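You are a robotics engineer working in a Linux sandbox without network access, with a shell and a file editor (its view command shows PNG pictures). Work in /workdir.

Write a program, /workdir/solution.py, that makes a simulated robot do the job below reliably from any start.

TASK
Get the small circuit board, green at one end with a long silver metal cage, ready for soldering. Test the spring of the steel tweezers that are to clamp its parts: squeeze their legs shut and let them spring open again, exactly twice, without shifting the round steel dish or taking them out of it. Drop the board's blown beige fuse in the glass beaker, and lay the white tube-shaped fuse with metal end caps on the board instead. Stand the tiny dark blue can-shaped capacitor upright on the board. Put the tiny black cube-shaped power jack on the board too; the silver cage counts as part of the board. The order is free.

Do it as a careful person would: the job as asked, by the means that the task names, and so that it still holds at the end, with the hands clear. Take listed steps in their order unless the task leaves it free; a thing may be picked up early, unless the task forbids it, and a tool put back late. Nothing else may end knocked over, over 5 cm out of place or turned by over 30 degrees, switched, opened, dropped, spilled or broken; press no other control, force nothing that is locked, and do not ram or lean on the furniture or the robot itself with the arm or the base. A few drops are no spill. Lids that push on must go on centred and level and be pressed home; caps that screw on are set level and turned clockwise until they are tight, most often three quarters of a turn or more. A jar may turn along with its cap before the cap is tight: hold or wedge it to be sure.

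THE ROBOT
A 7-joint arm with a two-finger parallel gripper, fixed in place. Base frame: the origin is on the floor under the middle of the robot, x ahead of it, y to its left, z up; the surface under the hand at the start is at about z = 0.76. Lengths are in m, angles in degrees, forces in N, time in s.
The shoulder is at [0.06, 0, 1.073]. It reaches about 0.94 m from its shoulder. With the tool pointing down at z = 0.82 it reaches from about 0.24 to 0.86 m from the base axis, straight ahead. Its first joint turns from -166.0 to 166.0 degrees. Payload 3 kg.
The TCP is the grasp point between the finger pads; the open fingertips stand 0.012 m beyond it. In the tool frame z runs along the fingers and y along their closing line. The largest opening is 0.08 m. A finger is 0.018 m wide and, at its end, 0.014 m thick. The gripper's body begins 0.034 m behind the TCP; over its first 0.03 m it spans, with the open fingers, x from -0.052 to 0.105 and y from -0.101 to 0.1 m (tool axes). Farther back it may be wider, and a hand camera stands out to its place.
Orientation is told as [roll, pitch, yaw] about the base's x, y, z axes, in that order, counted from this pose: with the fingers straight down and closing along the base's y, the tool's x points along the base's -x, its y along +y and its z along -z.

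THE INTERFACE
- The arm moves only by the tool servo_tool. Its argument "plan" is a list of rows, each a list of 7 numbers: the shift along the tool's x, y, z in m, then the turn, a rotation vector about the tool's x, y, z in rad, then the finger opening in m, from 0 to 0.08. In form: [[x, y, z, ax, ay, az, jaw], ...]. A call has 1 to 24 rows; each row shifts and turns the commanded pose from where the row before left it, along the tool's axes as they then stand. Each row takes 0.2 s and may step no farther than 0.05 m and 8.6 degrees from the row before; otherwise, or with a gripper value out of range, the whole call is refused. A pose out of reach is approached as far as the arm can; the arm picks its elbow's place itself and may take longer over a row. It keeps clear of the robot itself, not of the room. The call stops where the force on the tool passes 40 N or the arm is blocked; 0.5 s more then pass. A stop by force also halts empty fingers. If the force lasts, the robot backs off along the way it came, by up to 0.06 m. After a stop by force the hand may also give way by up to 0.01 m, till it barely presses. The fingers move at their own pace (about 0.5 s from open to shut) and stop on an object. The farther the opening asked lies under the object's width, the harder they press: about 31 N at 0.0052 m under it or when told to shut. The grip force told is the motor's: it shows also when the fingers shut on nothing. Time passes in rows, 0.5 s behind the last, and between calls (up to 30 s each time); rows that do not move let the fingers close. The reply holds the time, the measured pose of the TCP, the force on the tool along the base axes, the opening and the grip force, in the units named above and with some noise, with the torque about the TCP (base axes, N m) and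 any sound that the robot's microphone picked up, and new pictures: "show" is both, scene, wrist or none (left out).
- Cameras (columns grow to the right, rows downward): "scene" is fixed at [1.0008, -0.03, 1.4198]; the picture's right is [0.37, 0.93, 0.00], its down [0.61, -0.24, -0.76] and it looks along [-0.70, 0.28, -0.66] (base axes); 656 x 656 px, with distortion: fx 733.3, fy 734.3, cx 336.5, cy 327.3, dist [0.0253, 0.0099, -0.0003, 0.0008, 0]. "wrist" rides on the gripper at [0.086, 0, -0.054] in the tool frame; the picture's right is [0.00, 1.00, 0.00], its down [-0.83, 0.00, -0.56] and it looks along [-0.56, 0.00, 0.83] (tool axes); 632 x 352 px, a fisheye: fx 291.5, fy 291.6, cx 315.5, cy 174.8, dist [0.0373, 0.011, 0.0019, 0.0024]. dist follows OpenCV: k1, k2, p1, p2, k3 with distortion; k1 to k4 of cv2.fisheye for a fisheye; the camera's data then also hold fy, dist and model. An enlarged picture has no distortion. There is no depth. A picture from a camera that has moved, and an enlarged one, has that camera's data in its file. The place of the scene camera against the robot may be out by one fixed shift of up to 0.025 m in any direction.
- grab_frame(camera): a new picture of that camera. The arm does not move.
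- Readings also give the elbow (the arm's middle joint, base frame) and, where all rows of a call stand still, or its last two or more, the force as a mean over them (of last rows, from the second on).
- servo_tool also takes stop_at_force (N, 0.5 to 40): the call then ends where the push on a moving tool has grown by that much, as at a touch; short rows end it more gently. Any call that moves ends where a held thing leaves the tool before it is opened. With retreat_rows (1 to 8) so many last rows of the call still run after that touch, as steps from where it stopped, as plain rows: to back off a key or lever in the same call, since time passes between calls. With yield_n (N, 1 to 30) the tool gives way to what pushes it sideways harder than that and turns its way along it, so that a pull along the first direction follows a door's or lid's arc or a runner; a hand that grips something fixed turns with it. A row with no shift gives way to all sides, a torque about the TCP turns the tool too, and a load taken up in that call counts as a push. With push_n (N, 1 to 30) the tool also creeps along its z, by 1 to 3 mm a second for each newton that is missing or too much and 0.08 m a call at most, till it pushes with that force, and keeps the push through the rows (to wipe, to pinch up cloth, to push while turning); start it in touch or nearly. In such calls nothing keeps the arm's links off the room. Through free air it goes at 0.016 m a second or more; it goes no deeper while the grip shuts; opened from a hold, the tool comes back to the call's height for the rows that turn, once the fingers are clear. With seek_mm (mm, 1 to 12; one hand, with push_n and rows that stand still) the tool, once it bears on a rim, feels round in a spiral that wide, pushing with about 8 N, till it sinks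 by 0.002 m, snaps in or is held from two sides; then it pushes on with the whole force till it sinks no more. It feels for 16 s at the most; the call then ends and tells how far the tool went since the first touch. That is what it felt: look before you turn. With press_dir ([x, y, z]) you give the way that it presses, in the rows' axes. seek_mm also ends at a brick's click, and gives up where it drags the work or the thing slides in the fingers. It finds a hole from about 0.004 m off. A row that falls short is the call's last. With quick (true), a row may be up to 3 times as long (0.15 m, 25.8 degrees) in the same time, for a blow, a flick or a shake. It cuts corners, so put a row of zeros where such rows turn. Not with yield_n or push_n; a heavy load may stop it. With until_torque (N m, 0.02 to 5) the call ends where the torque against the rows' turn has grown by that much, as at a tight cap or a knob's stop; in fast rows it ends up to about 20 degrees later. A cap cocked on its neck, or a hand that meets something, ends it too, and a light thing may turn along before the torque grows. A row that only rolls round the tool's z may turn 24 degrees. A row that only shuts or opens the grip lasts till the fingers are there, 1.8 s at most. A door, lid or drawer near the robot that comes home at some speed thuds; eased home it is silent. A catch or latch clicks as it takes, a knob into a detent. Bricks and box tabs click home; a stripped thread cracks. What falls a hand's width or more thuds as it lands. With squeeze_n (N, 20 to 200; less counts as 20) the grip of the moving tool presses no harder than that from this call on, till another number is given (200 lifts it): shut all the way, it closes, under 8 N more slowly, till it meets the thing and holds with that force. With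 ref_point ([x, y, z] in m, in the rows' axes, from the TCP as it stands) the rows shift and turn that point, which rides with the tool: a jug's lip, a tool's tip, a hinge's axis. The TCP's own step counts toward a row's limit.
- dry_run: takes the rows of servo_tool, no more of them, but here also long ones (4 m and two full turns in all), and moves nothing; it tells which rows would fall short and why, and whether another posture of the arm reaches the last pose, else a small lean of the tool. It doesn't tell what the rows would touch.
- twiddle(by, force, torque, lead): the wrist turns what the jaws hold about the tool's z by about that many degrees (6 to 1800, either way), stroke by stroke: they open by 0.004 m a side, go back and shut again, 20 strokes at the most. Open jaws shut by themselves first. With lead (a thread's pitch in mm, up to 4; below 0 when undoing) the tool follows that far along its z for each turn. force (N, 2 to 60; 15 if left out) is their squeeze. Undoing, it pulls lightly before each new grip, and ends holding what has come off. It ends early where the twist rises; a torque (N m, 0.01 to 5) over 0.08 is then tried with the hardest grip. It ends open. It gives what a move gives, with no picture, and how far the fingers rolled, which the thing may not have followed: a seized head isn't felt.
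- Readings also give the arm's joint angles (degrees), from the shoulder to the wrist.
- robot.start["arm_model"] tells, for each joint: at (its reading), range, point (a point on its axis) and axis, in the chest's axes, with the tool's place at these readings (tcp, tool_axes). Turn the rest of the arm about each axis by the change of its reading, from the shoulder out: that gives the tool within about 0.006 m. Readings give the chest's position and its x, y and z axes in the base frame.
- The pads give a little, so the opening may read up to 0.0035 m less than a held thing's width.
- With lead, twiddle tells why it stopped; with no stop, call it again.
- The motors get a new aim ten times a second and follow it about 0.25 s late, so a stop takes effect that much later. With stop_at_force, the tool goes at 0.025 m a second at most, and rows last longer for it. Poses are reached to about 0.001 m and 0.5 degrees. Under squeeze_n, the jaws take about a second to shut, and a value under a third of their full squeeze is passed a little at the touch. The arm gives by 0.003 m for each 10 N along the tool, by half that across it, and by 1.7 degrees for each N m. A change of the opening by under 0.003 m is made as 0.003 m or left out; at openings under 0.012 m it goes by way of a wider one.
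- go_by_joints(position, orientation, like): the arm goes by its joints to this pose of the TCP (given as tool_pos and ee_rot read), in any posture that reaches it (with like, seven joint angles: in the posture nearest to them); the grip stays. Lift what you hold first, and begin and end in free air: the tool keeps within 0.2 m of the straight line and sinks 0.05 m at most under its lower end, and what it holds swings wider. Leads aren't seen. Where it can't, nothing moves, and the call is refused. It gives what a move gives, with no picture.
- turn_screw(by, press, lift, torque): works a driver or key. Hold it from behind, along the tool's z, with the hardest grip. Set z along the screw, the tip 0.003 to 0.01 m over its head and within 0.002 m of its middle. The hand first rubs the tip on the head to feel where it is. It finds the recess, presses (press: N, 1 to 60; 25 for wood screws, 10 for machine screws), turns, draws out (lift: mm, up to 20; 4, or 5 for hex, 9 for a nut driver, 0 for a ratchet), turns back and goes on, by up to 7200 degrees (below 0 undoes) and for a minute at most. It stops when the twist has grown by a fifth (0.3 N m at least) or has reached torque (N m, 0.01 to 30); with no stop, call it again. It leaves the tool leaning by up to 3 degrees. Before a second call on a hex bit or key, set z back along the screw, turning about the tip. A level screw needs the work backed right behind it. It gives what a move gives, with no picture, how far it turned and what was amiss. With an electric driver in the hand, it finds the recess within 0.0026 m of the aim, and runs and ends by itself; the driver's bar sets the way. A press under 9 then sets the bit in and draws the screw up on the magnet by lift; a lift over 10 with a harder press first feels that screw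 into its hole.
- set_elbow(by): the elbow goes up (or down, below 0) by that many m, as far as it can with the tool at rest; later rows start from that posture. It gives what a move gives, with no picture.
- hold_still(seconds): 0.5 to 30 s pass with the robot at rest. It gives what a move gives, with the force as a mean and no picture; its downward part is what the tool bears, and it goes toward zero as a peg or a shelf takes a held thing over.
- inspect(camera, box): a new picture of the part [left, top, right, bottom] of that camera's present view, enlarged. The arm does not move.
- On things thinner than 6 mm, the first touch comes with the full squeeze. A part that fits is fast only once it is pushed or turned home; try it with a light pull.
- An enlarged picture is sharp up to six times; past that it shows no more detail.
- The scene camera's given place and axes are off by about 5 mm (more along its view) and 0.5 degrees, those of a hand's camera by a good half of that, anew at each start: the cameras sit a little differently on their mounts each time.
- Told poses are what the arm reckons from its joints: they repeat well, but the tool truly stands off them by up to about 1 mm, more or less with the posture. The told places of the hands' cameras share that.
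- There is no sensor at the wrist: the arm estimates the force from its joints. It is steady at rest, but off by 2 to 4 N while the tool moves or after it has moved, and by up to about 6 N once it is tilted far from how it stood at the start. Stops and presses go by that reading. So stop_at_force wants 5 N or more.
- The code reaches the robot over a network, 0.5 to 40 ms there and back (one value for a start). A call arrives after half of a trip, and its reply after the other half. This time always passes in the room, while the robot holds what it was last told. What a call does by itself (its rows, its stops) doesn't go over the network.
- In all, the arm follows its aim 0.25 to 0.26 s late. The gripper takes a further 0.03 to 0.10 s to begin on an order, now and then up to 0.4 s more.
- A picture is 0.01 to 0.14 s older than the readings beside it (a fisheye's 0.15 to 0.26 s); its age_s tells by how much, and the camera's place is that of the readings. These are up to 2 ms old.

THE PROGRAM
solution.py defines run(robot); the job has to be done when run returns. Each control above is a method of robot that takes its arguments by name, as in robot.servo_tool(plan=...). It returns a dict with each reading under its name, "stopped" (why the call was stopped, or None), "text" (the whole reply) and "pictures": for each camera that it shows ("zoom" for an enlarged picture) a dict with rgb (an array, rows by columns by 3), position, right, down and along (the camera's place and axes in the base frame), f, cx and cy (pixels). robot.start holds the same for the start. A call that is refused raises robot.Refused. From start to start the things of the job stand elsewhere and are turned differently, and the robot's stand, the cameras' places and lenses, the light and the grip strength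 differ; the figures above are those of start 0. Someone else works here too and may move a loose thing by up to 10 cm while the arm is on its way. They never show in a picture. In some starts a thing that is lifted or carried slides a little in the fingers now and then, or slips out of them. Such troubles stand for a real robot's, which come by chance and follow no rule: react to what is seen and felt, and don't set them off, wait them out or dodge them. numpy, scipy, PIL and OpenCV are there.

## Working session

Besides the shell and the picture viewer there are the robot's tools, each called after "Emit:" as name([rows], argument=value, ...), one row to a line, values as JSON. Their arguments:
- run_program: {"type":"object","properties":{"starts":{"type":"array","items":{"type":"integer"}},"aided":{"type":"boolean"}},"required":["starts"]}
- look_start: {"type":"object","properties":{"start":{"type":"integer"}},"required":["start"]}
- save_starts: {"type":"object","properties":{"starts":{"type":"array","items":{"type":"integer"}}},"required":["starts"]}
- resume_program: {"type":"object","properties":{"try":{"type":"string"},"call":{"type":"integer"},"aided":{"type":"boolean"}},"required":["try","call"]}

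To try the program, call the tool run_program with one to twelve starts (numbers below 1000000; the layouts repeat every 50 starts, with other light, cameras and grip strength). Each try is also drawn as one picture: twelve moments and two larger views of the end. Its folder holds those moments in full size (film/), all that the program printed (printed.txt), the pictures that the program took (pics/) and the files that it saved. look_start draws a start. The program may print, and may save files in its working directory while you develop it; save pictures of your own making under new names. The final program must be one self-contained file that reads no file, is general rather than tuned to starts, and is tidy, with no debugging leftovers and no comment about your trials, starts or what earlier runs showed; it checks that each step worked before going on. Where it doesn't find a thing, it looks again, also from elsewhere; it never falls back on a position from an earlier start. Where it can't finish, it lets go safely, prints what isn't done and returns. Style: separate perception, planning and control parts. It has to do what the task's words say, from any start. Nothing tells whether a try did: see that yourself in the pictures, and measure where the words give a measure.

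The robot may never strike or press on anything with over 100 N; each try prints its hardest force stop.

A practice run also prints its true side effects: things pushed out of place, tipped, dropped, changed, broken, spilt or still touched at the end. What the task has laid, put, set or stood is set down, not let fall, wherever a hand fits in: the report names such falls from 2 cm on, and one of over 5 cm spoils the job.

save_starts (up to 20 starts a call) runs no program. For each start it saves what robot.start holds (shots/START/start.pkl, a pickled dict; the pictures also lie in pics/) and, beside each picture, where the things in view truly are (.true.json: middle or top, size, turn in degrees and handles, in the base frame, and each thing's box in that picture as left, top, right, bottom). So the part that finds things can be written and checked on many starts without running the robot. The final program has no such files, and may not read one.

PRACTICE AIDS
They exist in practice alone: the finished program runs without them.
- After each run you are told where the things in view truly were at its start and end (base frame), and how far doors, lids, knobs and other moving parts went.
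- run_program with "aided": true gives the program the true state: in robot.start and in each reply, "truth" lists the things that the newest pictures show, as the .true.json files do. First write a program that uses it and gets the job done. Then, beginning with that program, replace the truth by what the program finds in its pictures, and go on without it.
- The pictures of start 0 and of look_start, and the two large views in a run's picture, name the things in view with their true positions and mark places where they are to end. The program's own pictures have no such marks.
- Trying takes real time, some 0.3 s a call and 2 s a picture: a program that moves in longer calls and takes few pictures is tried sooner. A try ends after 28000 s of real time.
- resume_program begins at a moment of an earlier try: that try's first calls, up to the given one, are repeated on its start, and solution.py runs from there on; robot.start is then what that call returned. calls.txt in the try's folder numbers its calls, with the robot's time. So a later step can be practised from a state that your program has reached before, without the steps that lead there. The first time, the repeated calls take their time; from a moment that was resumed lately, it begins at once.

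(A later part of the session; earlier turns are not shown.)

```bash
cd /workdir; ls; wc -l src/*; cat src/p0_head.py
```

```text
__pycache__
acc.py
bm.py
bm1.py
bm2.py
bm3.py
bm4.py
bm5.py
bm6.py
bm7.py
build.sh
cal0.py
cal1.py
collect.py
devlib.py
ds.py
edit.py
lg.sh
mounts.pkl
mounts0.pkl
pics
runs
shortlog.sh
shots
solution.py
src
src_v1
start0
stats.py
t1.py
t10.py
t11.py
t12.py
t13.py
t14.py
t15.py
t16.py
t2.py
t3.py
t4.py
t5.py
t6.py
t7.py
t8.py
t9.py
tools.py
v
   64 src/dev_tail.py
  131 src/p0_head.py
  443 src/p1_perception.py
  361 src/p2_planning.py
  152 src/p3_control.py
  418 src/p4_job.py
 1569 total
"""Get the card slot board ready for soldering.

Parts of this file: geometry, perception, planning, control, and the job itself.
Lengths are in m, angles in degrees, forces in N.
"""
from dataclasses import dataclass, field, replace
from itertools import product

import cv2
import numpy as np
from scipy import ndimage
from scipy.optimize import least_squares
from scipy.spatial import cKDTree
from scipy.spatial.transform import Rotation

BENCH_Z = 0.76
SHOULDER = np.array([0.06, 0.0, 1.073])
CAMERA_AT = np.array([0.086, 0.0, -0.054])
MAX_OPENING = 0.08


# ----------------------------------------------------------------------------------------------
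# Geometry
# ----------------------------------------------------------------------------------------------

def wrap(angle, period=360.0):
    return (angle + period / 2) % period - period / 2


def heading(angle):
    """The level unit vector that points along this angle."""
    return np.array([np.cos(np.radians(angle)), np.sin(np.radians(angle)), 0.0])


def azimuth(vector):
    return float(np.degrees(np.arctan2(vector[1], vector[0])))


def turn_z(angle):
    return np.column_stack([heading(angle), heading(angle + 90), [0.0, 0.0, 1.0]])


def up(height):
    return np.array([0.0, 0.0, height])


def at_height(point, z):
    return np.array([point[0], point[1], z])


def gap_xy(a, b):
    return np.linalg.norm(np.asarray(a)[..., :2] - np.asarray(b)[..., :2], axis=-1)


@dataclass(frozen=True)
class Pose:
    """A pose of the TCP whose closing line is level.

    The camera looks along yaw; a positive lean points the fingers that way too.
    """
    pos: np.ndarray
    yaw: float
    lean: float = 0.0

    @property
    def axes(self):
        tilt = Rotation.from_euler("y", -self.lean, degrees=True).as_matrix()
        return turn_z(self.yaw) @ tilt @ np.diag([-1.0, 1.0, -1.0])

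    def shifted(self, by):
        return replace(self, pos=self.pos + by)

    def raised_to(self, z):
        return replace(self, pos=at_height(self.pos, z))

    def steps_to(self, goal, step, turn=7.0):
        """The poses on the straight way to goal, without this one."""
        swing = np.hypot(goal.yaw - self.yaw, goal.lean - self.lean)
        count = int(np.ceil(max(np.linalg.norm(goal.pos - self.pos) / step, swing / turn, 1e-6)))
        return [Pose(self.pos + t * (goal.pos - self.pos), self.yaw + t * (goal.yaw - self.yaw),
                     self.lean + t * (goal.lean - self.lean))
                for t in np.arange(1, count + 1) / count]


class View:
    """A picture of the hand's camera, with the lens and the place it was taken from."""

    def __init__(self, picture, mount=np.zeros(6)):
        self.picture = picture
        self.rgb = np.ascontiguousarray(picture["rgb"], dtype=np.uint8)
        told = np.array([picture["right"], picture["down"], picture["along"]], float)
        self.axes = Rotation.from_rotvec(mount[3:]).as_matrix().T @ told
        self.pos = np.asarray(picture["position"], float) + mount[:3] @ told
        self.focal = np.array([picture["f"], picture.get("fy", picture["f"])], float)
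        self.centre = np.array([picture["cx"], picture["cy"]], float)
        self.fisheye = picture["dist"][:4] if picture.get("model") == "fisheye" else None
        self.size = np.array(self.rgb.shape[1::-1])

    def remounted(self, mount):
        return View(self.picture, mount)

    def project(self, points):
        return self.project_local((np.asarray(points) - self.pos) @ self.axes.T)

    def project_local(self, local):
        flat = local[..., :2] / np.maximum(local[..., 2:], 1e-3)
        if self.fisheye is not None:
            radius = np.maximum(np.linalg.norm(flat, axis=-1, keepdims=True), 1e-9)
            flat = flat * self._bend(np.arctan(radius)) / radius
        return flat * self.focal + self.centre

    def _bend(self, angle):
        return angle * np.polyval([*self.fisheye[::-1], 1.0], angle ** 2)

    def rays(self, pixels):
        flat = (np.asarray(pixels, float) - self.centre) / self.focal
        if self.fisheye is not None:
            radius = np.maximum(np.linalg.norm(flat, axis=-1, keepdims=True), 1e-9)
            angles = np.linspace(0.0, 1.45, 600)
            flat = flat * np.tan(np.interp(radius, self._bend(angles), angles)) / radius
        return np.concatenate([flat, np.ones_like(flat[..., :1])], axis=-1) @ self.axes

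    def on_plane(self, pixels, z):
        rays = self.rays(pixels)
        return self.pos + rays * ((z - self.pos[2]) / np.minimum(rays[..., 2], -1e-3))[..., None]

    def contains(self, pixels, border=2):
        return np.all((pixels >= border) & (pixels <= self.size - 1 - border), axis=-1)

    def pixel_size(self, point):
        return float((np.asarray(point) - self.pos) @ self.axes[2] / self.focal[0])
```

```bash
cd /workdir; cat src/p1_perception.py
```

```text
# ----------------------------------------------------------------------------------------------
# Perception: what the things look like
# ----------------------------------------------------------------------------------------------

@dataclass(frozen=True)
class Edge:
    """Points along an edge of a thing, in its own frame, with their level normals.

    A signed edge is brighter on the side of its normals. An edge with a bulge is the outline of
    a lying cylinder of that radius, which looks wider at a slant. An edge that does not show on
    every ground has a low weight.
    """
    points: np.ndarray
    normals: np.ndarray
    signed: bool = True
    bulge: float = 0.0
    weight: float = 1.0


def line(start, end, z=0.0, pitch=1.5, **kind):
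    """A straight edge, given in mm. Its normal points to the right of its way."""
    start, way = np.array([*start, z], float), np.array([*np.subtract(end, start), 0.0])
    count = max(1, round(np.linalg.norm(way) / pitch))
    normal = np.array([way[1], -way[0], 0.0]) / np.linalg.norm(way)
    points = start + way * (np.arange(count)[:, None] + 0.5) / count
    return Edge(points / 1000, np.tile(normal, (count, 1)), **kind)


def circle(radius, z=0.0, count=24, middle=(0, 0), dark_inside=True, **kind):
    spokes = np.array([heading(angle) for angle in np.arange(count) * 360 / count])
    return Edge((spokes * radius + [*middle, z]) / 1000, spokes if dark_inside else -spokes, **kind)


def joined(*edges):
    return replace(edges[0], points=np.vstack([edge.points for edge in edges]),
                   normals=np.vstack([edge.normals for edge in edges]))


def dark_patch(left, bottom, right, top, **kind):
    corners = [(left, bottom), (right, bottom), (right, top), (left, top)]
    return joined(*(line(corners[i - 1], corners[i], **kind) for i in range(4)))


class Shape:
    """The edges by which a thing is known. Their frame lies `height` above the thing's foot.

    The shape looks the same after a turn by `period`; 0 stands for a round one. It is searched for
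    in steps of `cell`. Each of its `tests` rates the colours of a fit from 0 to 1.
    """

    def __init__(self, height, period, edges, tests=(), cell=0.0005):
        self.height, self.period, self.tests, self.cell = height, period, tests, cell
        self.weights = np.array([edge.weight for edge in edges]) / sum(edge.weight for edge in edges)
        counts = [len(edge.points) for edge in edges]
        self.points = np.vstack([edge.points for edge in edges])
        self.normals = np.vstack([edge.normals for edge in edges])
        self.signed = np.repeat([edge.signed for edge in edges], counts)
        self.bulge = np.repeat([edge.bulge for edge in edges], counts)
        self.edge_of = np.repeat(np.arange(len(edges)), counts)
        self.radius = float(np.linalg.norm(self.points[:, :2], axis=1).max())

    def rate(self, support):
        """One figure from 0 to 1 that is high only where every edge has support."""
        means = np.bincount(self.edge_of, support) / np.bincount(self.edge_of)
        return float(np.prod((means + 0.1) ** self.weights) - 0.1)


@dataclass(frozen=True)
class Sighting:
    shape: Shape
    pos: np.ndarray
    yaw: float = 0.0
    score: float = 0.0
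    calm: float = 1.0

    @property
    def foot_z(self):
        return self.pos[2] - self.shape.height

    def point(self, x, y=0.0, z=0.0):
        return self.pos + turn_z(self.yaw) @ [x, y, z]

    def outline(self, view):
        """The shape's points and normals in the base frame, as that view sees them."""
        turn = turn_z(self.yaw)
        points, normals = self.pos + self.shape.points @ turn.T, self.shape.normals @ turn.T
        rays = points - view.pos
        slant = np.sum(rays * normals, axis=1) / rays[:, 2]
        return points + normals * (self.shape.bulge * (np.hypot(1, slant) - 1))[:, None], normals


def sample(image, pixels):
    pixels = np.asarray(pixels, np.float32)
    flat = pixels.reshape(len(pixels), -1, 2)
    values = cv2.remap(image, flat[..., 0], flat[..., 1], cv2.INTER_LINEAR, borderMode=cv2.BORDER_REPLICATE)
    return values.reshape(pixels.shape[:-1] + image.shape[2:])


def saturate(contrast, knee=0.012):
    return contrast ** 2 / (contrast ** 2 + knee ** 2)


def colours_along(edge, sighting, view):
    pixels = view.project(sighting.pos + edge.points @ turn_z(sighting.yaw).T)
    return sample(view.rgb, pixels[:, None])[:, 0].astype(float)


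def tone(edges, sighting, view):
    """How bright the thing is along these lines, and how much redder than blue, as logarithms."""
    colour = np.log(np.median(np.vstack([colours_along(edge, sighting, view) for edge in edges]), axis=0) + 2)
    return np.array([colour.mean(), colour[0] - colour[2]])


def plain_along(edges):
    """The test that the colour does not change along each of these lines."""
    def test(sighting, view):
        rows = [colours_along(edge, sighting, view).mean(axis=1) for edge in edges]
        unrest = np.mean([row.std() / (row.mean() + 40) for row in rows])
        return 1 - 0.7 * saturate(unrest ** 2, 0.07 ** 2)
    return test


def has_blue_sleeve(sighting, view):
    """The test that the side toward the camera is darker and bluer than the top."""
    facing = replace(sighting, yaw=azimuth(view.pos - sighting.pos))
    top = tone([circle(2.0, count=12)], facing, view)
    side = tone([line((4.3, -2), (4.3, 2), z=z) for z in range(-13, -2, 2)], facing, view)
    darker, bluer = np.maximum(top - side, 0)
    return 1 - 0.8 * (1 - saturate(darker, 0.07) * saturate(bluer, 0.06))


FUSE_LENGTH, FUSE_WIDTH = 0.032, 0.00635
FUSE_BODY = [line((-8, y), (8, y), z=2.4, pitch=0.7) for y in (-1.3, 0, 1.3)]
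FUSE_FLANKS = [line((-8, y), (8, y)) for y in (-5, 5)]

BOARD = Shape(0.006, 360, [
    joined(dark_patch(-47.3, 7.2, -42.3, 11.3, pitch=2), dark_patch(-44.4, -15.6, -39.4, -11.5, pitch=2)),
    joined(line((-15.8, 13.8), (-27.9, 13.4), pitch=3), line((-27.9, 12.0), (-15.8, 12.4), pitch=3),
           line((-9.8, -10.3), (-21.8, -10.7), pitch=3), line((-21.8, -12.1), (-9.8, -11.7), pitch=3)),
    joined(line((-55.7, 10.0), (-52.7, -17.0), pitch=4), line((-51.0, -17.0), (-53.9, 10.0), pitch=4)),
    joined(line((3.7, 15.0), (7.5, -13.0), pitch=4), line((9.0, -13.0), (5.2, 15.0), pitch=4)),
    line((7.0, -13.6), (-50.5, -17.2), pitch=4),
], cell=0.001)
CAGE_GREY = [line((-38, 8), (0, 9)), line((-36, -14), (4, -11.5))]
FUSE = Shape(FUSE_WIDTH / 2, 180, [
    joined(*(line((x, -r), (end, -r), pitch=2, signed=False, bulge=0.003)
             for x, end, r in ((-16, -10, 3.1), (-10, 10, 2.7), (10, 16, 3.1)))),
    joined(*(line((x, r), (end, r), pitch=2, signed=False, bulge=0.003)
             for x, end, r in ((16, 10, 3.1), (10, -10, 2.7), (-10, -16, 3.1)))),
    joined(*(line((x, -2), (x, 2), z=2.9, pitch=1, signed=False) for x in (-10, 10))),
    joined(*(line((x, -2), (x, 2), z=2.9, pitch=1, signed=False) for x in (-16, 16))),
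], [plain_along(FUSE_BODY)])
JACK = Shape(0.011, 180, [dark_patch(-5.4, -6.9, 5.4, 6.9), circle(1.0, z=-0.6, count=8, dark_inside=False)],
             [plain_along([dark_patch(-4.1, -5.2, 4.1, 5.2)])])
CAPACITOR = Shape(0.016, 0, [circle(4.9, z=-0.6, weight=0.25), circle(3.8, dark_inside=False)], [has_blue_sleeve])
BEAKER = Shape(0.055, 0, [circle(25.5, count=48), circle(24.1, count=48, dark_inside=False)])
FINGERTIPS_OPENING = 0.03
FINGERTIPS = Shape(0.0, 360, [
    joined(line((-5, 21), (-5, 16), pitch=0.7), line((-5, -16), (-5, -21), pitch=0.7)),
    joined(line((-4.5, 15.2), (-1.5, 15.1), pitch=0.5), line((-1.5, -15.1), (-4.5, -15.2), pitch=0.5)),
])
DISH = Shape(0.042, 0, [circle(74.0, count=90, signed=False)], cell=0.0013)
# The frame of the tweezers lies where their legs meet when shut, with x toward their tips.
TWEEZERS = Shape(0.006, 360, [
    joined(line((-50, 1.2), (46, 1.2), pitch=4, signed=False), line((-50, -0.7), (46, 0.65), pitch=4, signed=False)),
    joined(line((-50, -2.4), (46, -9.35), pitch=4, signed=False), line((-50, -3.6), (46, -10.0), pitch=4, signed=False)),
], cell=0.0003)


# ----------------------------------------------------------------------------------------------
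# Perception: finding shapes in pictures
# ----------------------------------------------------------------------------------------------

class Grid:
    """Square cells on a level plane; columns run along x and rows along y."""

    def __init__(self, low, high, cell):
        self.low, self.cell = np.asarray(low, float)[:2], cell
        self.shape = tuple(np.ceil((np.asarray(high)[:2] - self.low) / cell).astype(int)[::-1])

    def place(self, rows, columns, z):
        x, y = self.low[0] + columns * self.cell, self.low[1] + rows * self.cell
        return np.stack(np.broadcast_arrays(x, y, z), axis=-1)

    def rectify(self, view, z):
        """The picture as it would lie on the plane at z, and which cells it covers."""
        places = self.place(*np.indices(self.shape), z)
        blur = max(0.4 * self.cell / abs(view.pixel_size(places.mean(axis=(0, 1)))), 0.3)
        pixels = view.project(places)
        return sample(cv2.GaussianBlur(view.rgb.astype(np.float32), (0, 0), blur), pixels), view.contains(pixels, 3)


def edge_maps(image, covered, directions=16):
    """For each direction, how clearly the picture brightens that way at or beside each cell."""
    smooth = cv2.GaussianBlur(image, (0, 0), 0.8)
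    level = cv2.GaussianBlur(image, (0, 0), 2.0) + 15
    slope_x = cv2.Sobel(smooth, -1, 1, 0, scale=1 / 8) / level
    slope_y = cv2.Sobel(smooth, -1, 0, 1, scale=1 / 8) / level
    channel = np.argmax(slope_x ** 2 + slope_y ** 2, axis=2)[..., None]
    slope_x, slope_y = (np.take_along_axis(s, channel, 2)[..., 0] for s in (slope_x, slope_y))
    steepness = np.hypot(slope_x, slope_y) + 1e-6
    crest = saturate(cv2.morphologyEx(steepness, cv2.MORPH_TOPHAT, np.ones((7, 7))), 0.02) * covered
    crest *= cv2.Canny(np.int16(1e4 * slope_x), np.int16(1e4 * slope_y), 1, 1, L2gradient=True) > 0
    maps = []
    for angle in np.arange(directions) * 360 / directions:
        way = heading(angle).astype(np.float32)
        along = np.maximum((slope_x * way[0] + slope_y * way[1]) / steepness, 0)
        beside = cv2.dilate(crest * np.square(np.square(along)), np.ones((2, 2)))
        maps.append(np.maximum(beside, 0.6 * cv2.dilate(beside, np.ones((3, 3)))))
    return np.array(maps)


def calm_around(edges, inner, outer):
    """For each cell, how free of edges the ring between these two radii is, from 0 to 1."""
    distance = np.hypot(*np.mgrid[-int(outer):int(outer) + 1, -int(outer):int(outer) + 1])
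    ring = ((distance >= inner) & (distance <= outer)).astype(np.float32)
    return np.exp(-2 * cv2.filter2D(np.square(edges.max(axis=0)), -1, ring / ring.sum()))


def propose(shape, view, foot_z, near, within, about_yaw):
    """The places where the shape's edges match the picture best, roughly; at any yaw unless one is given."""
    count = 50 if within > 0.03 else 24 if within > 0.012 else 8
    z = foot_z + shape.height
    low, high = near - within, near + within
    cell = max(view.pixel_size(near), shape.cell)
    margin = int((shape.radius + 0.01) / cell) + 1
    grid = Grid(low - margin * cell, high + margin * cell, cell)
    maps = {}
    for level in np.unique(shape.points[:, 2]):
        signed = edge_maps(*grid.rectify(view, z + level))
        maps[level] = (np.maximum(signed, np.roll(signed, len(signed) // 2, axis=0)), signed)
    rows, columns = (size - 2 * margin for size in grid.shape)
    best, best_yaw = np.zeros((2, rows, columns), np.float32)
    turns = int(np.radians(shape.period) * shape.radius / (2.5 * cell)) + 1
    yaws = np.arange(turns) * shape.period / turns
    if about_yaw is not None and shape.period:
        yaws = about_yaw + yaws[abs(wrap(yaws, shape.period)) < 10]
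    for yaw in yaws:
        offsets = (shape.points + 0.1 * shape.bulge[:, None] * shape.normals) @ turn_z(yaw).T
        offsets = np.ceil(offsets[:, :2] / cell).astype(int) + margin
        ways = np.round((np.degrees(np.arctan2(*shape.normals.T[1::-1])) + yaw) / 22.5).astype(int) % 16
        total = np.ones((rows, columns), np.float32)
        for edge in np.unique(shape.edge_of):
            members = np.flatnonzero(shape.edge_of == edge)
            support = np.zeros((rows, columns), np.float32)
            for i in members:
                column, row = offsets[i]
                support += maps[shape.points[i, 2]][int(shape.signed[i])][
                    ways[i], row:row + rows, column:column + columns]
            total *= (support / len(members) + 0.1) ** np.float32(shape.weights[edge])
        best_yaw[total > best] = yaw
        best = np.maximum(best, total)
    best -= 0.1
    calm = calm_around(maps[0.0][1], (shape.radius + 0.003) / cell, margin)[margin:-margin, margin:-margin]
    merit = best * calm if within > 0.03 else best
    peaks = np.argwhere((merit == ndimage.maximum_filter(merit, 5)) & (best > 0.15))
    peaks = sorted(map(tuple, peaks), key=lambda peak: -merit[peak])[:count]
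    return [Sighting(shape, grid.place(*np.add(peak, margin), z), float(best_yaw[peak]), calm=float(calm[peak]))
            for peak in peaks]


def trace_edges(sighting, view, reach):
    """Looks across each point of the outline for the nearest clear edge.

    Gives the outline's normals, the edges' offsets along them and how clear the edges are.
    """
    points, normals = sighting.outline(view)
    step = max(view.pixel_size(sighting.pos), 0.00025) / 2
    across = np.arange(-int(reach / step) - 8, int(reach / step) + 9) * step
    tangents = np.cross(normals, up(1))
    probes = (points[:, None, None] + across[:, None, None] * normals[:, None, None]
              + np.array([-2, 0, 2])[:, None] * step * tangents[:, None, None])
    strips = sample(view.rgb.astype(np.float32), view.project(probes))
    profile = strips.mean(axis=2)
    level = ndimage.gaussian_filter1d(profile, 5, axis=1) + 15
    slope = 2 * ndimage.gaussian_filter1d(profile, 1.6, axis=1, order=1) / level
    slope = np.take_along_axis(slope, np.argmax(abs(slope), axis=2)[..., None], 2)[..., 0]
    slope = np.where(sighting.shape.signed[:, None], np.maximum(slope, 0), abs(slope))
    sideways = abs(ndimage.gaussian_filter1d(strips[:, :, 2] - strips[:, :, 0], 1.6, axis=1) / level).max(axis=2)
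    crest = ndimage.white_tophat(slope, (1, 15)) * slope / np.hypot(slope, sideways + 1e-9)
    is_peak = (slope >= np.roll(slope, 1, axis=1)) & (slope > np.roll(slope, -1, axis=1)) & (abs(across) <= reach)
    merit = is_peak * saturate(crest, 0.05) * np.exp(-(across / reach) ** 2)
    index, every = np.clip(merit.argmax(axis=1), 1, len(across) - 2), np.arange(len(points))
    before, peak, after = (slope[every, index + k] for k in (-1, 0, 1))
    between = np.clip((after - before) / (2 * (2 * peak - before - after) + 1e-9), -0.5, 0.5)
    clarity = saturate(crest[every, index]) * is_peak[every, index] * view.contains(view.project(points), 4)
    return normals, across[index] + step * between, clarity


def refine(sighting, view):
    """Fits the outline to the edges in the view, and rates the fit."""
    radius = sighting.shape.radius
    for reach in (0.002, 0.0012, 0.0008):
        normals, offsets, clarity = trace_edges(sighting, view, reach)
        levers = np.cross(sighting.shape.points, sighting.shape.normals)[:, 2] / radius
        effect, change = np.column_stack([normals[:, :2], levers]), np.zeros(3)
        for _ in range(5):
            weighted = effect.T * clarity / (1 + ((offsets - effect @ change) / (reach / 3)) ** 2)
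            change = np.linalg.solve(weighted @ effect + 0.1 * np.eye(3), weighted @ offsets)
        sighting = replace(sighting, pos=sighting.pos + at_height(change, 0.0),
                           yaw=sighting.yaw + np.degrees(change[2] / radius))
    slack = 0.0003 + 0.5 * view.pixel_size(sighting.pos) + 0.004 * radius
    _, offsets, clarity = trace_edges(sighting, view, 2 * slack)
    score = sighting.shape.rate(clarity * np.exp(-(offsets / slack) ** 4))
    return replace(sighting, score=score * np.prod([test(sighting, view) for test in sighting.shape.tests]))


def locate(shape, view, near, within=0.02, foot_z=BENCH_Z, about_yaw=None):
    """The fits of the shape around a point, the best one first."""
    fits = [refine(rough, view) for rough in propose(shape, view, foot_z, near, within, about_yaw)]
    return sorted(fits, key=lambda fit: -fit.score)


def locate_anywhere(shape, view):
    corners = view.on_plane((view.size - 1) * [[0, 0], [0, 1], [1, 0], [1, 1]], BENCH_Z + shape.height)
    low, high = corners.min(axis=0), corners.max(axis=0)
    return locate(shape, view, (low + high) / 2, min(np.max(high - low) / 2, 0.3))


def follow(sighting, view, within=0.008):
    """The thing as a new view shows it, if it is still about where it was."""
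    shape = sighting.shape
    fits = [refine(sighting, view), *locate(shape, view, sighting.pos, within, sighting.foot_z, sighting.yaw)]
    fit = max(fits, key=lambda fit: fit.score)
    return replace(fit, yaw=sighting.yaw + (wrap(fit.yaw - sighting.yaw, shape.period) if shape.period else 0.0))


def confirm(sighting, views):
    """Follows a sighting through several views; only a thing at the supposed height passes."""
    fits = [follow(sighting, view) for view in views]
    middle = np.median([fit.pos for fit in fits], axis=0)
    weights = np.array([fit.score * (gap_xy(fit.pos, middle) < 0.002 + 0.02 * fit.shape.radius) for fit in fits])
    if weights.max() <= 0:
        return replace(sighting, score=0.0)
    return replace(sighting, pos=np.average([fit.pos for fit in fits], axis=0, weights=weights ** 4),
                   yaw=np.average([fit.yaw for fit in fits], weights=weights ** 4),
                   score=float(np.sort(weights)[-3:].mean()))


def calibrate(board, views, finger_views):
    """How the camera truly sits on the hand, from views of the board and of the fingertips.

    Each view of the fingertips comes with their true place. Gives None if the views do not agree.
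    """
    units = np.array([0.001] * 3 + [0.002] * 3)
    mount = np.zeros(6)
    for with_fingers in (False, False, True):
        board_marks, finger_marks = [], []
        for view in (view.remounted(mount) for view in views):
            fit = follow(board, view, 0.02)
            if fit.score > 0.45:
                board_marks.append((view, view.project(fit.outline(view)[0][::8])))
        if len(board_marks) < 3:
            return None
        for tips, view in finger_views if with_fingers else ():
            view = view.remounted(mount)
            fit = follow(tips, view, 0.012)
            if fit.score > 0.6:
                finger_marks += [(view, view.project(fit.pos), tips.pos)] * 5

        def errors(x):
            trial, placed = x[:6] * units, replace(board, pos=board.pos + x[6:9] / 1000, yaw=board.yaw + x[9])
            misses = [view.remounted(trial).on_plane(pixels, placed.pos[2]) - placed.outline(view)[0][::8]
                      for view, pixels in board_marks]
            misses += [view.remounted(trial).on_plane(pixel, pos[2]) - pos for view, pixel, pos in finger_marks]
            return np.r_[1000 * np.vstack(misses)[:, :2].ravel(), 0.1 * x[:6], x[8]]

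        solution = least_squares(errors, np.r_[mount / units, np.zeros(4)], loss="cauchy")
        mount = solution.x[:6] * units
    return mount if np.median(abs(solution.fun)) < 0.7 else None


# ----------------------------------------------------------------------------------------------
# Perception: what stands in the way
# ----------------------------------------------------------------------------------------------

def relief(views, middle, half_width, cell, top_z):
    """Points on the things that stand on the bench, from views taken side by side at one height.

    Rectified onto a level plane, such views differ by a shift that tells a point's height.
    """
    grid = Grid(middle - half_width, middle + half_width, cell)
    eye, plane_z = views[0].pos, middle[2]

    def window(image):
        return cv2.blur(image, (9, 9))

    layers = []
    for view in views:
        image, covered = grid.rectify(view, plane_z)
        grey = cv2.GaussianBlur(np.log(image.mean(axis=2) + 15), (0, 0), 0.8)
        detail = (grey - cv2.GaussianBlur(grey, (0, 0), 3.0)) * cv2.erode(covered.astype(np.uint8), np.ones((7, 7)))
        layers.append((grey, detail))
    grey, detail = layers[0]
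    rows, columns = np.nonzero(cv2.Canny(*(np.int16(1000 * cv2.Sobel(grey, -1, *way)) for way in ((1, 0), (0, 1))),
                                         100, 200, L2gradient=True))
    if not len(rows):
        return np.empty((0, 3))
    power = window(detail ** 2)[rows, columns]
    baselines = [(view.pos - eye)[:2] / cell for view in views[1:]]
    scales = np.arange(0, (eye[2] - plane_z) / (eye[2] - top_z), 0.5 / np.linalg.norm(baselines, axis=1).max())
    match = np.ones((len(scales), len(rows)), np.float32)
    for i, scale in enumerate(scales):
        for baseline, (_, other) in zip(baselines, layers[1:]):
            shift = np.column_stack([np.eye(2), baseline * (scale - 1)])
            other = cv2.warpAffine(other, shift, grid.shape[::-1])
            alike = 2 * window(detail * other)[rows, columns] / (power + window(other ** 2)[rows, columns] + 1e-4)
            match[i] = np.minimum(match[i], alike)
    best = match.argmax(axis=0)
    rival = np.where(abs(np.arange(len(scales))[:, None] - best) > 8, match, -1).max(axis=0)
    sure = (match.max(axis=0) > 0.7) & (match.max(axis=0) > rival + 0.15) & (best > 0) & (best < len(scales) - 1)
    points = eye + (grid.place(rows, columns, plane_z) - eye)[sure] / scales[best[sure], None]
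    points = points[points[:, 2] > BENCH_Z + 4 * cell + 0.002]
    return points[cKDTree(points).query_ball_point(points, 7 * cell, return_length=True) >= 5]


def thinned(points, cell):
    """The highest point over each cell of the bench."""
    points = points[np.argsort(-points[:, 2])]
    return points[np.unique(np.floor(points[:, :2] / cell), axis=0, return_index=True)[1]]


def hidden_behind(points, eye):
    """Points that fill the unseen space behind the tall faces, since plain sides give no points."""
    tall = thinned(points[points[:, 2] > BENCH_Z + 0.07], 0.008)
    filling = [np.empty((0, 3))]
    for point in tall:
        face = tall[gap_xy(tall, point) < 0.05, :2]
        if len(face) > 5:
            inward = at_height(np.linalg.eigh(np.cov(face.T))[1][:, 0], 0.0)
            inward *= np.sign(inward @ (point - eye))
            filling.append(point + np.arange(0.01, 0.13, 0.01)[:, None] * inward)
    return thinned(np.vstack(filling), 0.008)


def obstacles_around(target, close_ups, frames):
    """The tops of the things near a point: fine from the close-ups, wide from the whole frames."""
    fine = relief(close_ups, at_height(target, BENCH_Z + 0.02), 0.13, 0.0005, BENCH_Z + 0.16)
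    wide = relief(frames, at_height(target, BENCH_Z + 0.09), 0.3, 0.0011, BENCH_Z + 0.28)
    wide = wide[wide[:, 2] > BENCH_Z + np.where(gap_xy(wide, target) < 0.06, 0.03, 0.01)]
    return thinned(np.vstack([fine, wide, hidden_behind(wide, frames[0].pos)]), 0.003)
```

```bash
cd /workdir; cat src/p2_planning.py
```

```text
# ----------------------------------------------------------------------------------------------
# Planning: the things of the job and what is known of them
# ----------------------------------------------------------------------------------------------

@dataclass(frozen=True)
class Grip:
    """A way to hold a thing: the closing line's angle in its frame, and its width along that line.

    Jaws that close up to `slack` degrees off that line turn the thing into it. They close
    `offset` from its middle, along its x, and still hold if they stand higher by `play`.
    """
    angle: float
    width: float
    slack: float
    cost: float = 0.0
    offset: float = 0.0
    play: float = 0.003


@dataclass(frozen=True)
class Thing:
    """A thing of the job. `rim` is the outline of its top, in the frame of its shape.

    A fit counts from the score `sure` on. A part is held with the fingertips `tip_lift` above its
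    foot, and belongs at `spot` along the board. The two fuses are told apart by their `warmth`,
    which is the range of how much redder they are than the cage.
    """
    name: str
    shape: Shape = field(compare=False)
    rim: Edge = field(compare=False)
    sure: float
    grips: tuple = ()
    tip_lift: float = 0.0
    spot: float = 0.0
    warmth: tuple = None


FUSE_RIM = dark_patch(-16, -3.2, 16, 3.2, z=3.2)
FUSE_GRIPS = (Grip(0, FUSE_LENGTH, 8, cost=3.0),
              *(Grip(90, FUSE_WIDTH, 45, cost=abs(offset) * 250, offset=offset, play=0.002)
                for offset in (-0.013, -0.007, 0.0, 0.007, 0.013)))

THE_BOARD = Thing("board", BOARD, dark_patch(-61, -23, 15, 15, pitch=3), 0.5)
THE_DISH = Thing("dish", DISH, circle(75, count=120), 0.5)
THE_TWEEZERS = Thing("tweezers", TWEEZERS, line((-66, 0), (47, 0)), 0.5)
THE_BEAKER = Thing("beaker", BEAKER, circle(26, count=48), 0.6)
OLD_FUSE = Thing("beige fuse", FUSE, FUSE_RIM, 0.58, FUSE_GRIPS, 0.001, warmth=(0.04, 0.6))
NEW_FUSE = Thing("white fuse", FUSE, FUSE_RIM, 0.6, FUSE_GRIPS, 0.001, -0.022, warmth=(-0.35, 0.04))
THE_JACK = Thing("power jack", JACK, dark_patch(-5.6, -7.1, 5.6, 7.1), 0.68,
                 (Grip(0, 0.011, 30), Grip(90, 0.014, 25, cost=0.2)), 0.003, -0.047)
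THE_CAPACITOR = Thing("capacitor", CAPACITOR, circle(5, z=5), 0.6, (Grip(0, 0.01, 180),), 0.006, 0.002)

CAGE_Z = BENCH_Z + BOARD.height
DISH_FLOOR_Z = BENCH_Z + 0.015
BEAKER_FLOOR_Z = BENCH_Z + 0.009


def home_of(part):
    return THE_BEAKER if part is OLD_FUSE else THE_BOARD


class Bench:
    """Where the job's things are known or supposed to be, and points on the tops of all other things.

    `bumps` are the poses that the hand made for when it met something unseen.
    """

    def __init__(self):
        self.seen = {}
        self.supposed = {}
        self.bumps = []
        self.clutter = np.empty((0, 3))

    def rim(self, thing):
        sighting = self.seen[thing]
        return sighting.pos + thing.rim.points @ turn_z(sighting.yaw).T

    def covers(self, thing, points, margin=0.0):
        """Which of the points lie over the thing."""
        if thing not in self.seen:
            return np.zeros(np.shape(points)[:-1], bool)
        local = (points - self.seen[thing].pos) @ turn_z(self.seen[thing].yaw)
        beyond = (local[..., None, :] - thing.rim.points) * thing.rim.normals
        return beyond.sum(axis=-1).max(axis=-1) < margin

    def doubt(self, thing):
        if thing in self.seen:
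            self.supposed[thing] = self.seen.pop(thing).pos

    def note(self, thing, sighting, clutter):
        self.seen[thing] = sighting
        outdated = (gap_xy(self.clutter, sighting.pos) < 0.06) & (self.clutter[:, 2] < BENCH_Z + 0.03)
        self.clutter = thinned(np.vstack([self.clutter[~outdated], clutter]), 0.003)
        for known in self.seen:
            if known is not THE_TWEEZERS:
                own = self.covers(known, self.clutter, 0.008) & (self.clutter[:, 2] < self.seen[known].pos[2] + 0.02)
                self.clutter = self.clutter[~own]

    def support_z(self, point):
        """The height of what a part at this point rests on."""
        if self.covers(THE_BEAKER, point):
            return BEAKER_FLOOR_Z
        if self.covers(THE_DISH, point):
            return DISH_FLOOR_Z
        return CAGE_Z if self.covers(THE_BOARD, point) else BENCH_Z

    def bump_cost(self, pose):
        """The cost of putting the fingers, or the whole hand, where they met something before."""
        cost = 0.0
        for bump in self.bumps:
            if gap_xy(bump.pos, pose.pos) < 0.015:
                cost += 4 * (abs(wrap(bump.yaw - pose.yaw, 180)) < 25 and gap_xy(bump.pos, pose.pos) < 0.01)
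                cost += 10 * (abs(wrap(bump.yaw - pose.yaw)) < 18 and abs(bump.lean - pose.lean) < 7)
        return cost

    def obstacles(self, *but):
        return np.vstack([self.clutter] + [self.rim(thing) for thing in self.seen if thing not in but])


# ----------------------------------------------------------------------------------------------
# Planning: where the hand can go
# ----------------------------------------------------------------------------------------------

TIP_LENGTH, FINGER_HALF_BREADTH = 0.012, 0.009
TURN_RANGE = (-100, 190)
LEANS = (0, 10, 20, 25, -10, -20, -30, -40)
SAFE_Z = 0.97
TURNING_RADIUS = 0.68

# The hand as boxes in the tool frame: low corner, high corner, and the room wanted around it.
HAND = [((-0.022, -0.102, -0.055), (0.022, 0.102, -0.034), 0.016),
        ((-0.031, -0.102, -0.10), (0.031, 0.102, -0.055), 0.016),
        ((-0.052, -0.017, -0.077), (-0.028, 0.017, -0.04), 0.016),
        ((0.03, -0.016, -0.075), (0.105, 0.016, -0.034), 0.012),
        ((-0.045, -0.045, -0.21), (0.045, 0.045, -0.10), 0.016),
        ((-0.065, -0.065, -0.35), (0.065, 0.065, -0.21), 0.016)]


def finger_boxes(opening):
    half, boxes = opening / 2, []
    for thickness, top, bottom in ((0.014, -0.007, TIP_LENGTH), (0.026, -0.034, -0.007)):
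        boxes += [((-FINGER_HALF_BREADTH, side, top), (FINGER_HALF_BREADTH, side + thickness, bottom), 0.006)
                  for side in (half, -half - thickness)]
    return boxes


def tip_drop(lean):
    """How far the lowest corner of the fingertips lies under the TCP."""
    return TIP_LENGTH * np.cos(np.radians(lean)) + 0.007 * abs(np.sin(np.radians(lean)))


def in_reach(pose, limit=0.705):
    along = pose.axes[:, 2]
    wrist = pose.pos - 0.207 * along - SHOULDER
    stretch = np.hypot(wrist @ along, np.linalg.norm(wrist - (wrist @ along) * along) - 0.088)
    return stretch < limit and gap_xy(pose.pos, SHOULDER) > 0.21


def columns(tops, middle, radius=0.22):
    """Points that fill the space from the bench up to the tops near a place."""
    tops = thinned(tops[gap_xy(tops, middle) < radius], 0.004)
    layers = [tops[tops[:, 2] - drop > BENCH_Z] - up(drop) for drop in np.arange(0, 0.3, 0.012)]
    return np.vstack(layers)


def crowding(pose, boxes, solid):
    """A cost that is 0 with room to spare, 9 at a touch, and more where the hand would overlap."""
    if len(solid) < 2:
        return 0.0
    local, cost = ((solid - pose.pos) @ pose.axes).astype(np.float32), 0.0
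    for low, high, room in boxes:
        beyond = np.maximum(np.subtract(low, local, dtype=np.float32), np.subtract(local, high, dtype=np.float32))
        beyond = beyond[beyond.max(axis=1) < room]
        if len(beyond) > 1:
            gaps = np.linalg.norm(np.maximum(beyond, 0), axis=1) + np.minimum(beyond.max(axis=1), 0)
            cost = max(cost, (3 * max(1 - np.partition(gaps, 1)[1] / room, 0)) ** 2)
    return cost


@dataclass(frozen=True)
class Move:
    """A pose to work at, and the opening that the jaws need there."""
    pose: Pose
    opening: float
    cost: float = 0.0
    grip: Grip = None

    def backed_off(self, distance):
        return self.pose.shifted(up(0.01) - distance * self.pose.axes[:, 2])


@dataclass(frozen=True)
class Hold:
    """A part in the hand: the move that took it, and its foot's place and turn in the hand's level frame."""
    part: Thing
    grasp: Move
    foot: np.ndarray
    turn: float

    @classmethod
    def taken(cls, part, sighting, grasp):
        ahead = -grasp.grip.offset * np.sign(heading(sighting.yaw) @ heading(grasp.pose.yaw))
        return cls(part, grasp, np.array([ahead, 0.0, sighting.foot_z - grasp.pose.pos[2]]), 90 - grasp.grip.angle)

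    @property
    def release_opening(self):
        return self.grasp.grip.width + 0.01

    def pose_over(self, point, yaw, lean):
        """The pose that puts the part's foot at the point."""
        return Pose(point - turn_z(yaw) @ self.foot, yaw, lean)

    def foot_at(self, pose):
        return pose.pos + turn_z(pose.yaw) @ self.foot


def best_moves(moves, bench, obstacles, count=6):
    """The cheapest of the moves once reach, crowding and earlier bumps are counted in."""
    moves = sorted((replace(move, cost=move.cost + bench.bump_cost(move.pose)) for move in moves
                    if in_reach(move.pose) and in_reach(move.backed_off(0.1), 0.71)), key=lambda move: move.cost)
    solid, best = columns(obstacles, moves[0].pose.pos) if moves else None, []
    for move in moves:
        if len(best) == count and move.cost >= best[-1].cost:
            break
        boxes = HAND + finger_boxes(move.opening)
        crowded = crowding(move.pose, boxes, solid) + crowding(move.backed_off(0.1), boxes, solid) / 2
        if crowded < 25:
            best = sorted(best + [replace(move, cost=move.cost + crowded)], key=lambda move: move.cost)[:count]
    return best


def hand_yaws(point, yaw, step):
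    """The hand's yaws over a point, `step` apart and in line with yaw, each with a small cost."""
    turns = np.arange(-360, 360, step) + wrap(yaw - azimuth(point), step)
    room = np.minimum(turns - TURN_RANGE[0], TURN_RANGE[1] - turns)
    costs = abs(turns) / 200 + np.maximum(20 - room, 0) / 20
    return list(zip(azimuth(point) + turns[room >= 0], costs[room >= 0]))


def plan_grasps(part, bench):
    sighting, moves = bench.seen[part], []
    for grip, (yaw, turn_cost) in product(part.grips, hand_yaws(sighting.pos, sighting.yaw, 5)):
        skew = abs(wrap(yaw + 90 - sighting.yaw - grip.angle, 180)) if part.shape.period else 0.0
        if skew > grip.slack:
            continue
        middle = sighting.point(grip.offset)
        rim = (bench.rim(part) - middle) @ turn_z(yaw)
        span = 2 * abs(rim[abs(rim[:, 0]) < FINGER_HALF_BREADTH + 0.003, 1]).max()
        for lean, (room, room_cost) in product(LEANS, ((0.014, 0.0), (0.009, 1.0))):
            pos = at_height(middle, sighting.foot_z + part.tip_lift + tip_drop(lean))
            cost = grip.cost + turn_cost + room_cost + skew / 30 + (skew / 25) ** 2 + (lean / 20) ** 2
            moves.append(Move(Pose(pos, yaw, lean), span + room, cost, grip))
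    beneath = [thing for thing in (THE_BOARD,) if bench.covers(thing, sighting.pos)]
    return best_moves(moves, bench, bench.obstacles(part, *beneath))


def plan_placings(hold, bench):
    """Ways to set the held part on the cage, near its spot and clear of the other parts.

    The fuse leaves the most room if it lies across the cage.
    """
    board, part, moves = bench.seen[THE_BOARD], hold.part, []
    obstacles = bench.obstacles(part, THE_BOARD)
    neighbours = cKDTree(obstacles[obstacles[:, 2] > CAGE_Z + 0.002, :2])
    for x, y in product(part.spot + np.arange(-16, 17) * 0.004, (-0.003, -0.01, 0.004)):
        foot = board.point(x, y)
        for yaw, turn_cost in hand_yaws(foot, board.yaw, 15) if bench.covers(THE_BOARD, foot, -0.0085) else ():
            rim = foot + part.rim.points[::2] @ turn_z(yaw + hold.turn).T
            gap = neighbours.query(rim[:, :2])[0].min()
            if gap > 0.003 and bench.covers(THE_BOARD, rim, -0.001).all():
                askew = abs(wrap(yaw + hold.turn - board.yaw - 90, 180)) * (part.shape is FUSE)
                cost = turn_cost + askew / 30 + np.hypot(x - part.spot, 2 * y + 0.006) / 0.008
                moves.append(Move(hold.pose_over(foot, yaw, hold.grasp.pose.lean), hold.release_opening,
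                                  cost + max(0.008 - gap, 0) * 500))
    return best_moves(moves, bench, obstacles)


def plan_drops(hold, bench):
    """Ways to hold the part just over the beaker's mouth."""
    beaker = bench.seen[THE_BEAKER]
    moves = [Move(hold.pose_over(beaker.pos, yaw, lean).raised_to(beaker.pos[2] + 0.005 + tip_drop(lean)),
                  hold.release_opening, turn_cost + (lean / 20) ** 2)
             for (yaw, turn_cost), lean in product(hand_yaws(beaker.pos, 0.0, 15), LEANS)]
    return best_moves(moves, bench, bench.obstacles(THE_BEAKER))


def plan_squeezes(bench):
    """Ways to stand with one finger on each side of the tweezers, where their legs will meet."""
    tweezers = bench.seen[THE_TWEEZERS]
    moves = [Move(Pose(at_height(tweezers.pos, DISH_FLOOR_Z + 0.0015 + tip_drop(lean)), yaw, lean), 0.03,
                  turn_cost + (lean / 10) ** 2)
             for (yaw, turn_cost), lean in product(hand_yaws(tweezers.pos, tweezers.yaw, 180), (0, 10, -10))]
    return best_moves(moves, bench, bench.obstacles(THE_TWEEZERS, THE_DISH))


def carried_along(placed, before, after):
    """A pose or a sighting, shifted and turned as a thing was between two sightings."""
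    turn = after.yaw - before.yaw
    return replace(placed, pos=after.pos + turn_z(turn) @ (placed.pos - before.pos), yaw=placed.yaw + turn)


def route(start, goal, z):
    """Waypoints from start up to z, round the base where there is room to turn, and down to goal."""
    ends = [pose.raised_to(max(z, pose.pos[2])) for pose in (start, goal)]
    if gap_xy(start.pos, goal.pos) < 0.1 and abs(goal.yaw - start.yaw) < 20:
        return [*ends, goal]
    polar = np.array([[min(np.hypot(*pose.pos[:2]), TURNING_RADIUS), azimuth(pose.pos), pose.pos[2],
                       pose.yaw, pose.lean] for pose in ends])
    count = 2 + int(max(abs(polar[1, 1] - polar[0, 1]) / 15, abs(goal.yaw - start.yaw) / 60))
    arc = [Pose(radius * heading(angle) + up(height), yaw, lean)
           for radius, angle, height, yaw, lean in np.linspace(*polar, count)]
    return [ends[0], *arc, ends[1], goal]


def carrying_route(start, goal, obstacles):
    """The lowest route on which the hand and its load pass well clear of all that is known."""
    boxes = HAND + [((-0.03, -0.04, -0.034), (0.03, 0.04, 0.022), 0.012)]
    for z in np.arange(BENCH_Z + 0.1, SAFE_Z, 0.04):
        waypoints = route(start, goal, z)
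        poses = [pose for a, b in zip(waypoints, waypoints[1:-1]) for pose in a.steps_to(b, 0.03, 15.0)]
        high = obstacles[obstacles[:, 2] > z - 0.06]
        if all(crowding(pose, boxes, columns(high, pose.pos)) < 3 for pose in poses):
            return waypoints
    return route(start, goal, SAFE_Z)


def rest_pose(angle):
    return Pose(0.48 * heading(angle) + up(1.13), angle)


def camera_pose(eye, yaw):
    return Pose(eye - Pose(eye, yaw).axes @ CAMERA_AT, yaw)


def look_pose(target, height, slant=20, turn=0, limit=0.67):
    """A pose in reach from which the camera looks down on the target, at about that slant."""
    yaw = azimuth(target) + turn
    for slant in sorted(range(8, 50, 2), key=lambda other: abs(other - slant)):
        pose = camera_pose(at_height(target, BENCH_Z + height) - heading(yaw) * height * np.tan(np.radians(slant)), yaw)
        if in_reach(pose, limit) and np.hypot(*pose.pos[:2]) > 0.32:
            break
    return pose


def scan_poses(target, turn=0):
    first = look_pose(target, 0.36, turn=turn)
    return [first.shifted(turn_z(first.yaw) @ [ahead, left, 0.0])
            for ahead, left in ((0, 0), (-0.04, 0.02), (0.02, 0.04), (0.012, -0.045))]


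def survey_poses(middle, second_round):
    """Poses from which the camera sees all of the bench. The second round looks closer, from elsewhere."""
    if second_round:
        rings = ((0.42, 1.12, range(-60, 61, 24), 90), (0.62, 1.12, range(56, -57, -16), 90),
                 (0.66, 1.12, range(-49, 50, 14), 0))
    else:
        rings = ((0.28, 1.17, (-48, -16, 16, 48), 0), (0.58, 1.17, (48, 24, 0, -24, -48), 0))
    return [camera_pose(heading(middle + angle) * radius + up(z), middle + angle + turn)
            for radius, z, angles, turn in rings for angle in angles]
```

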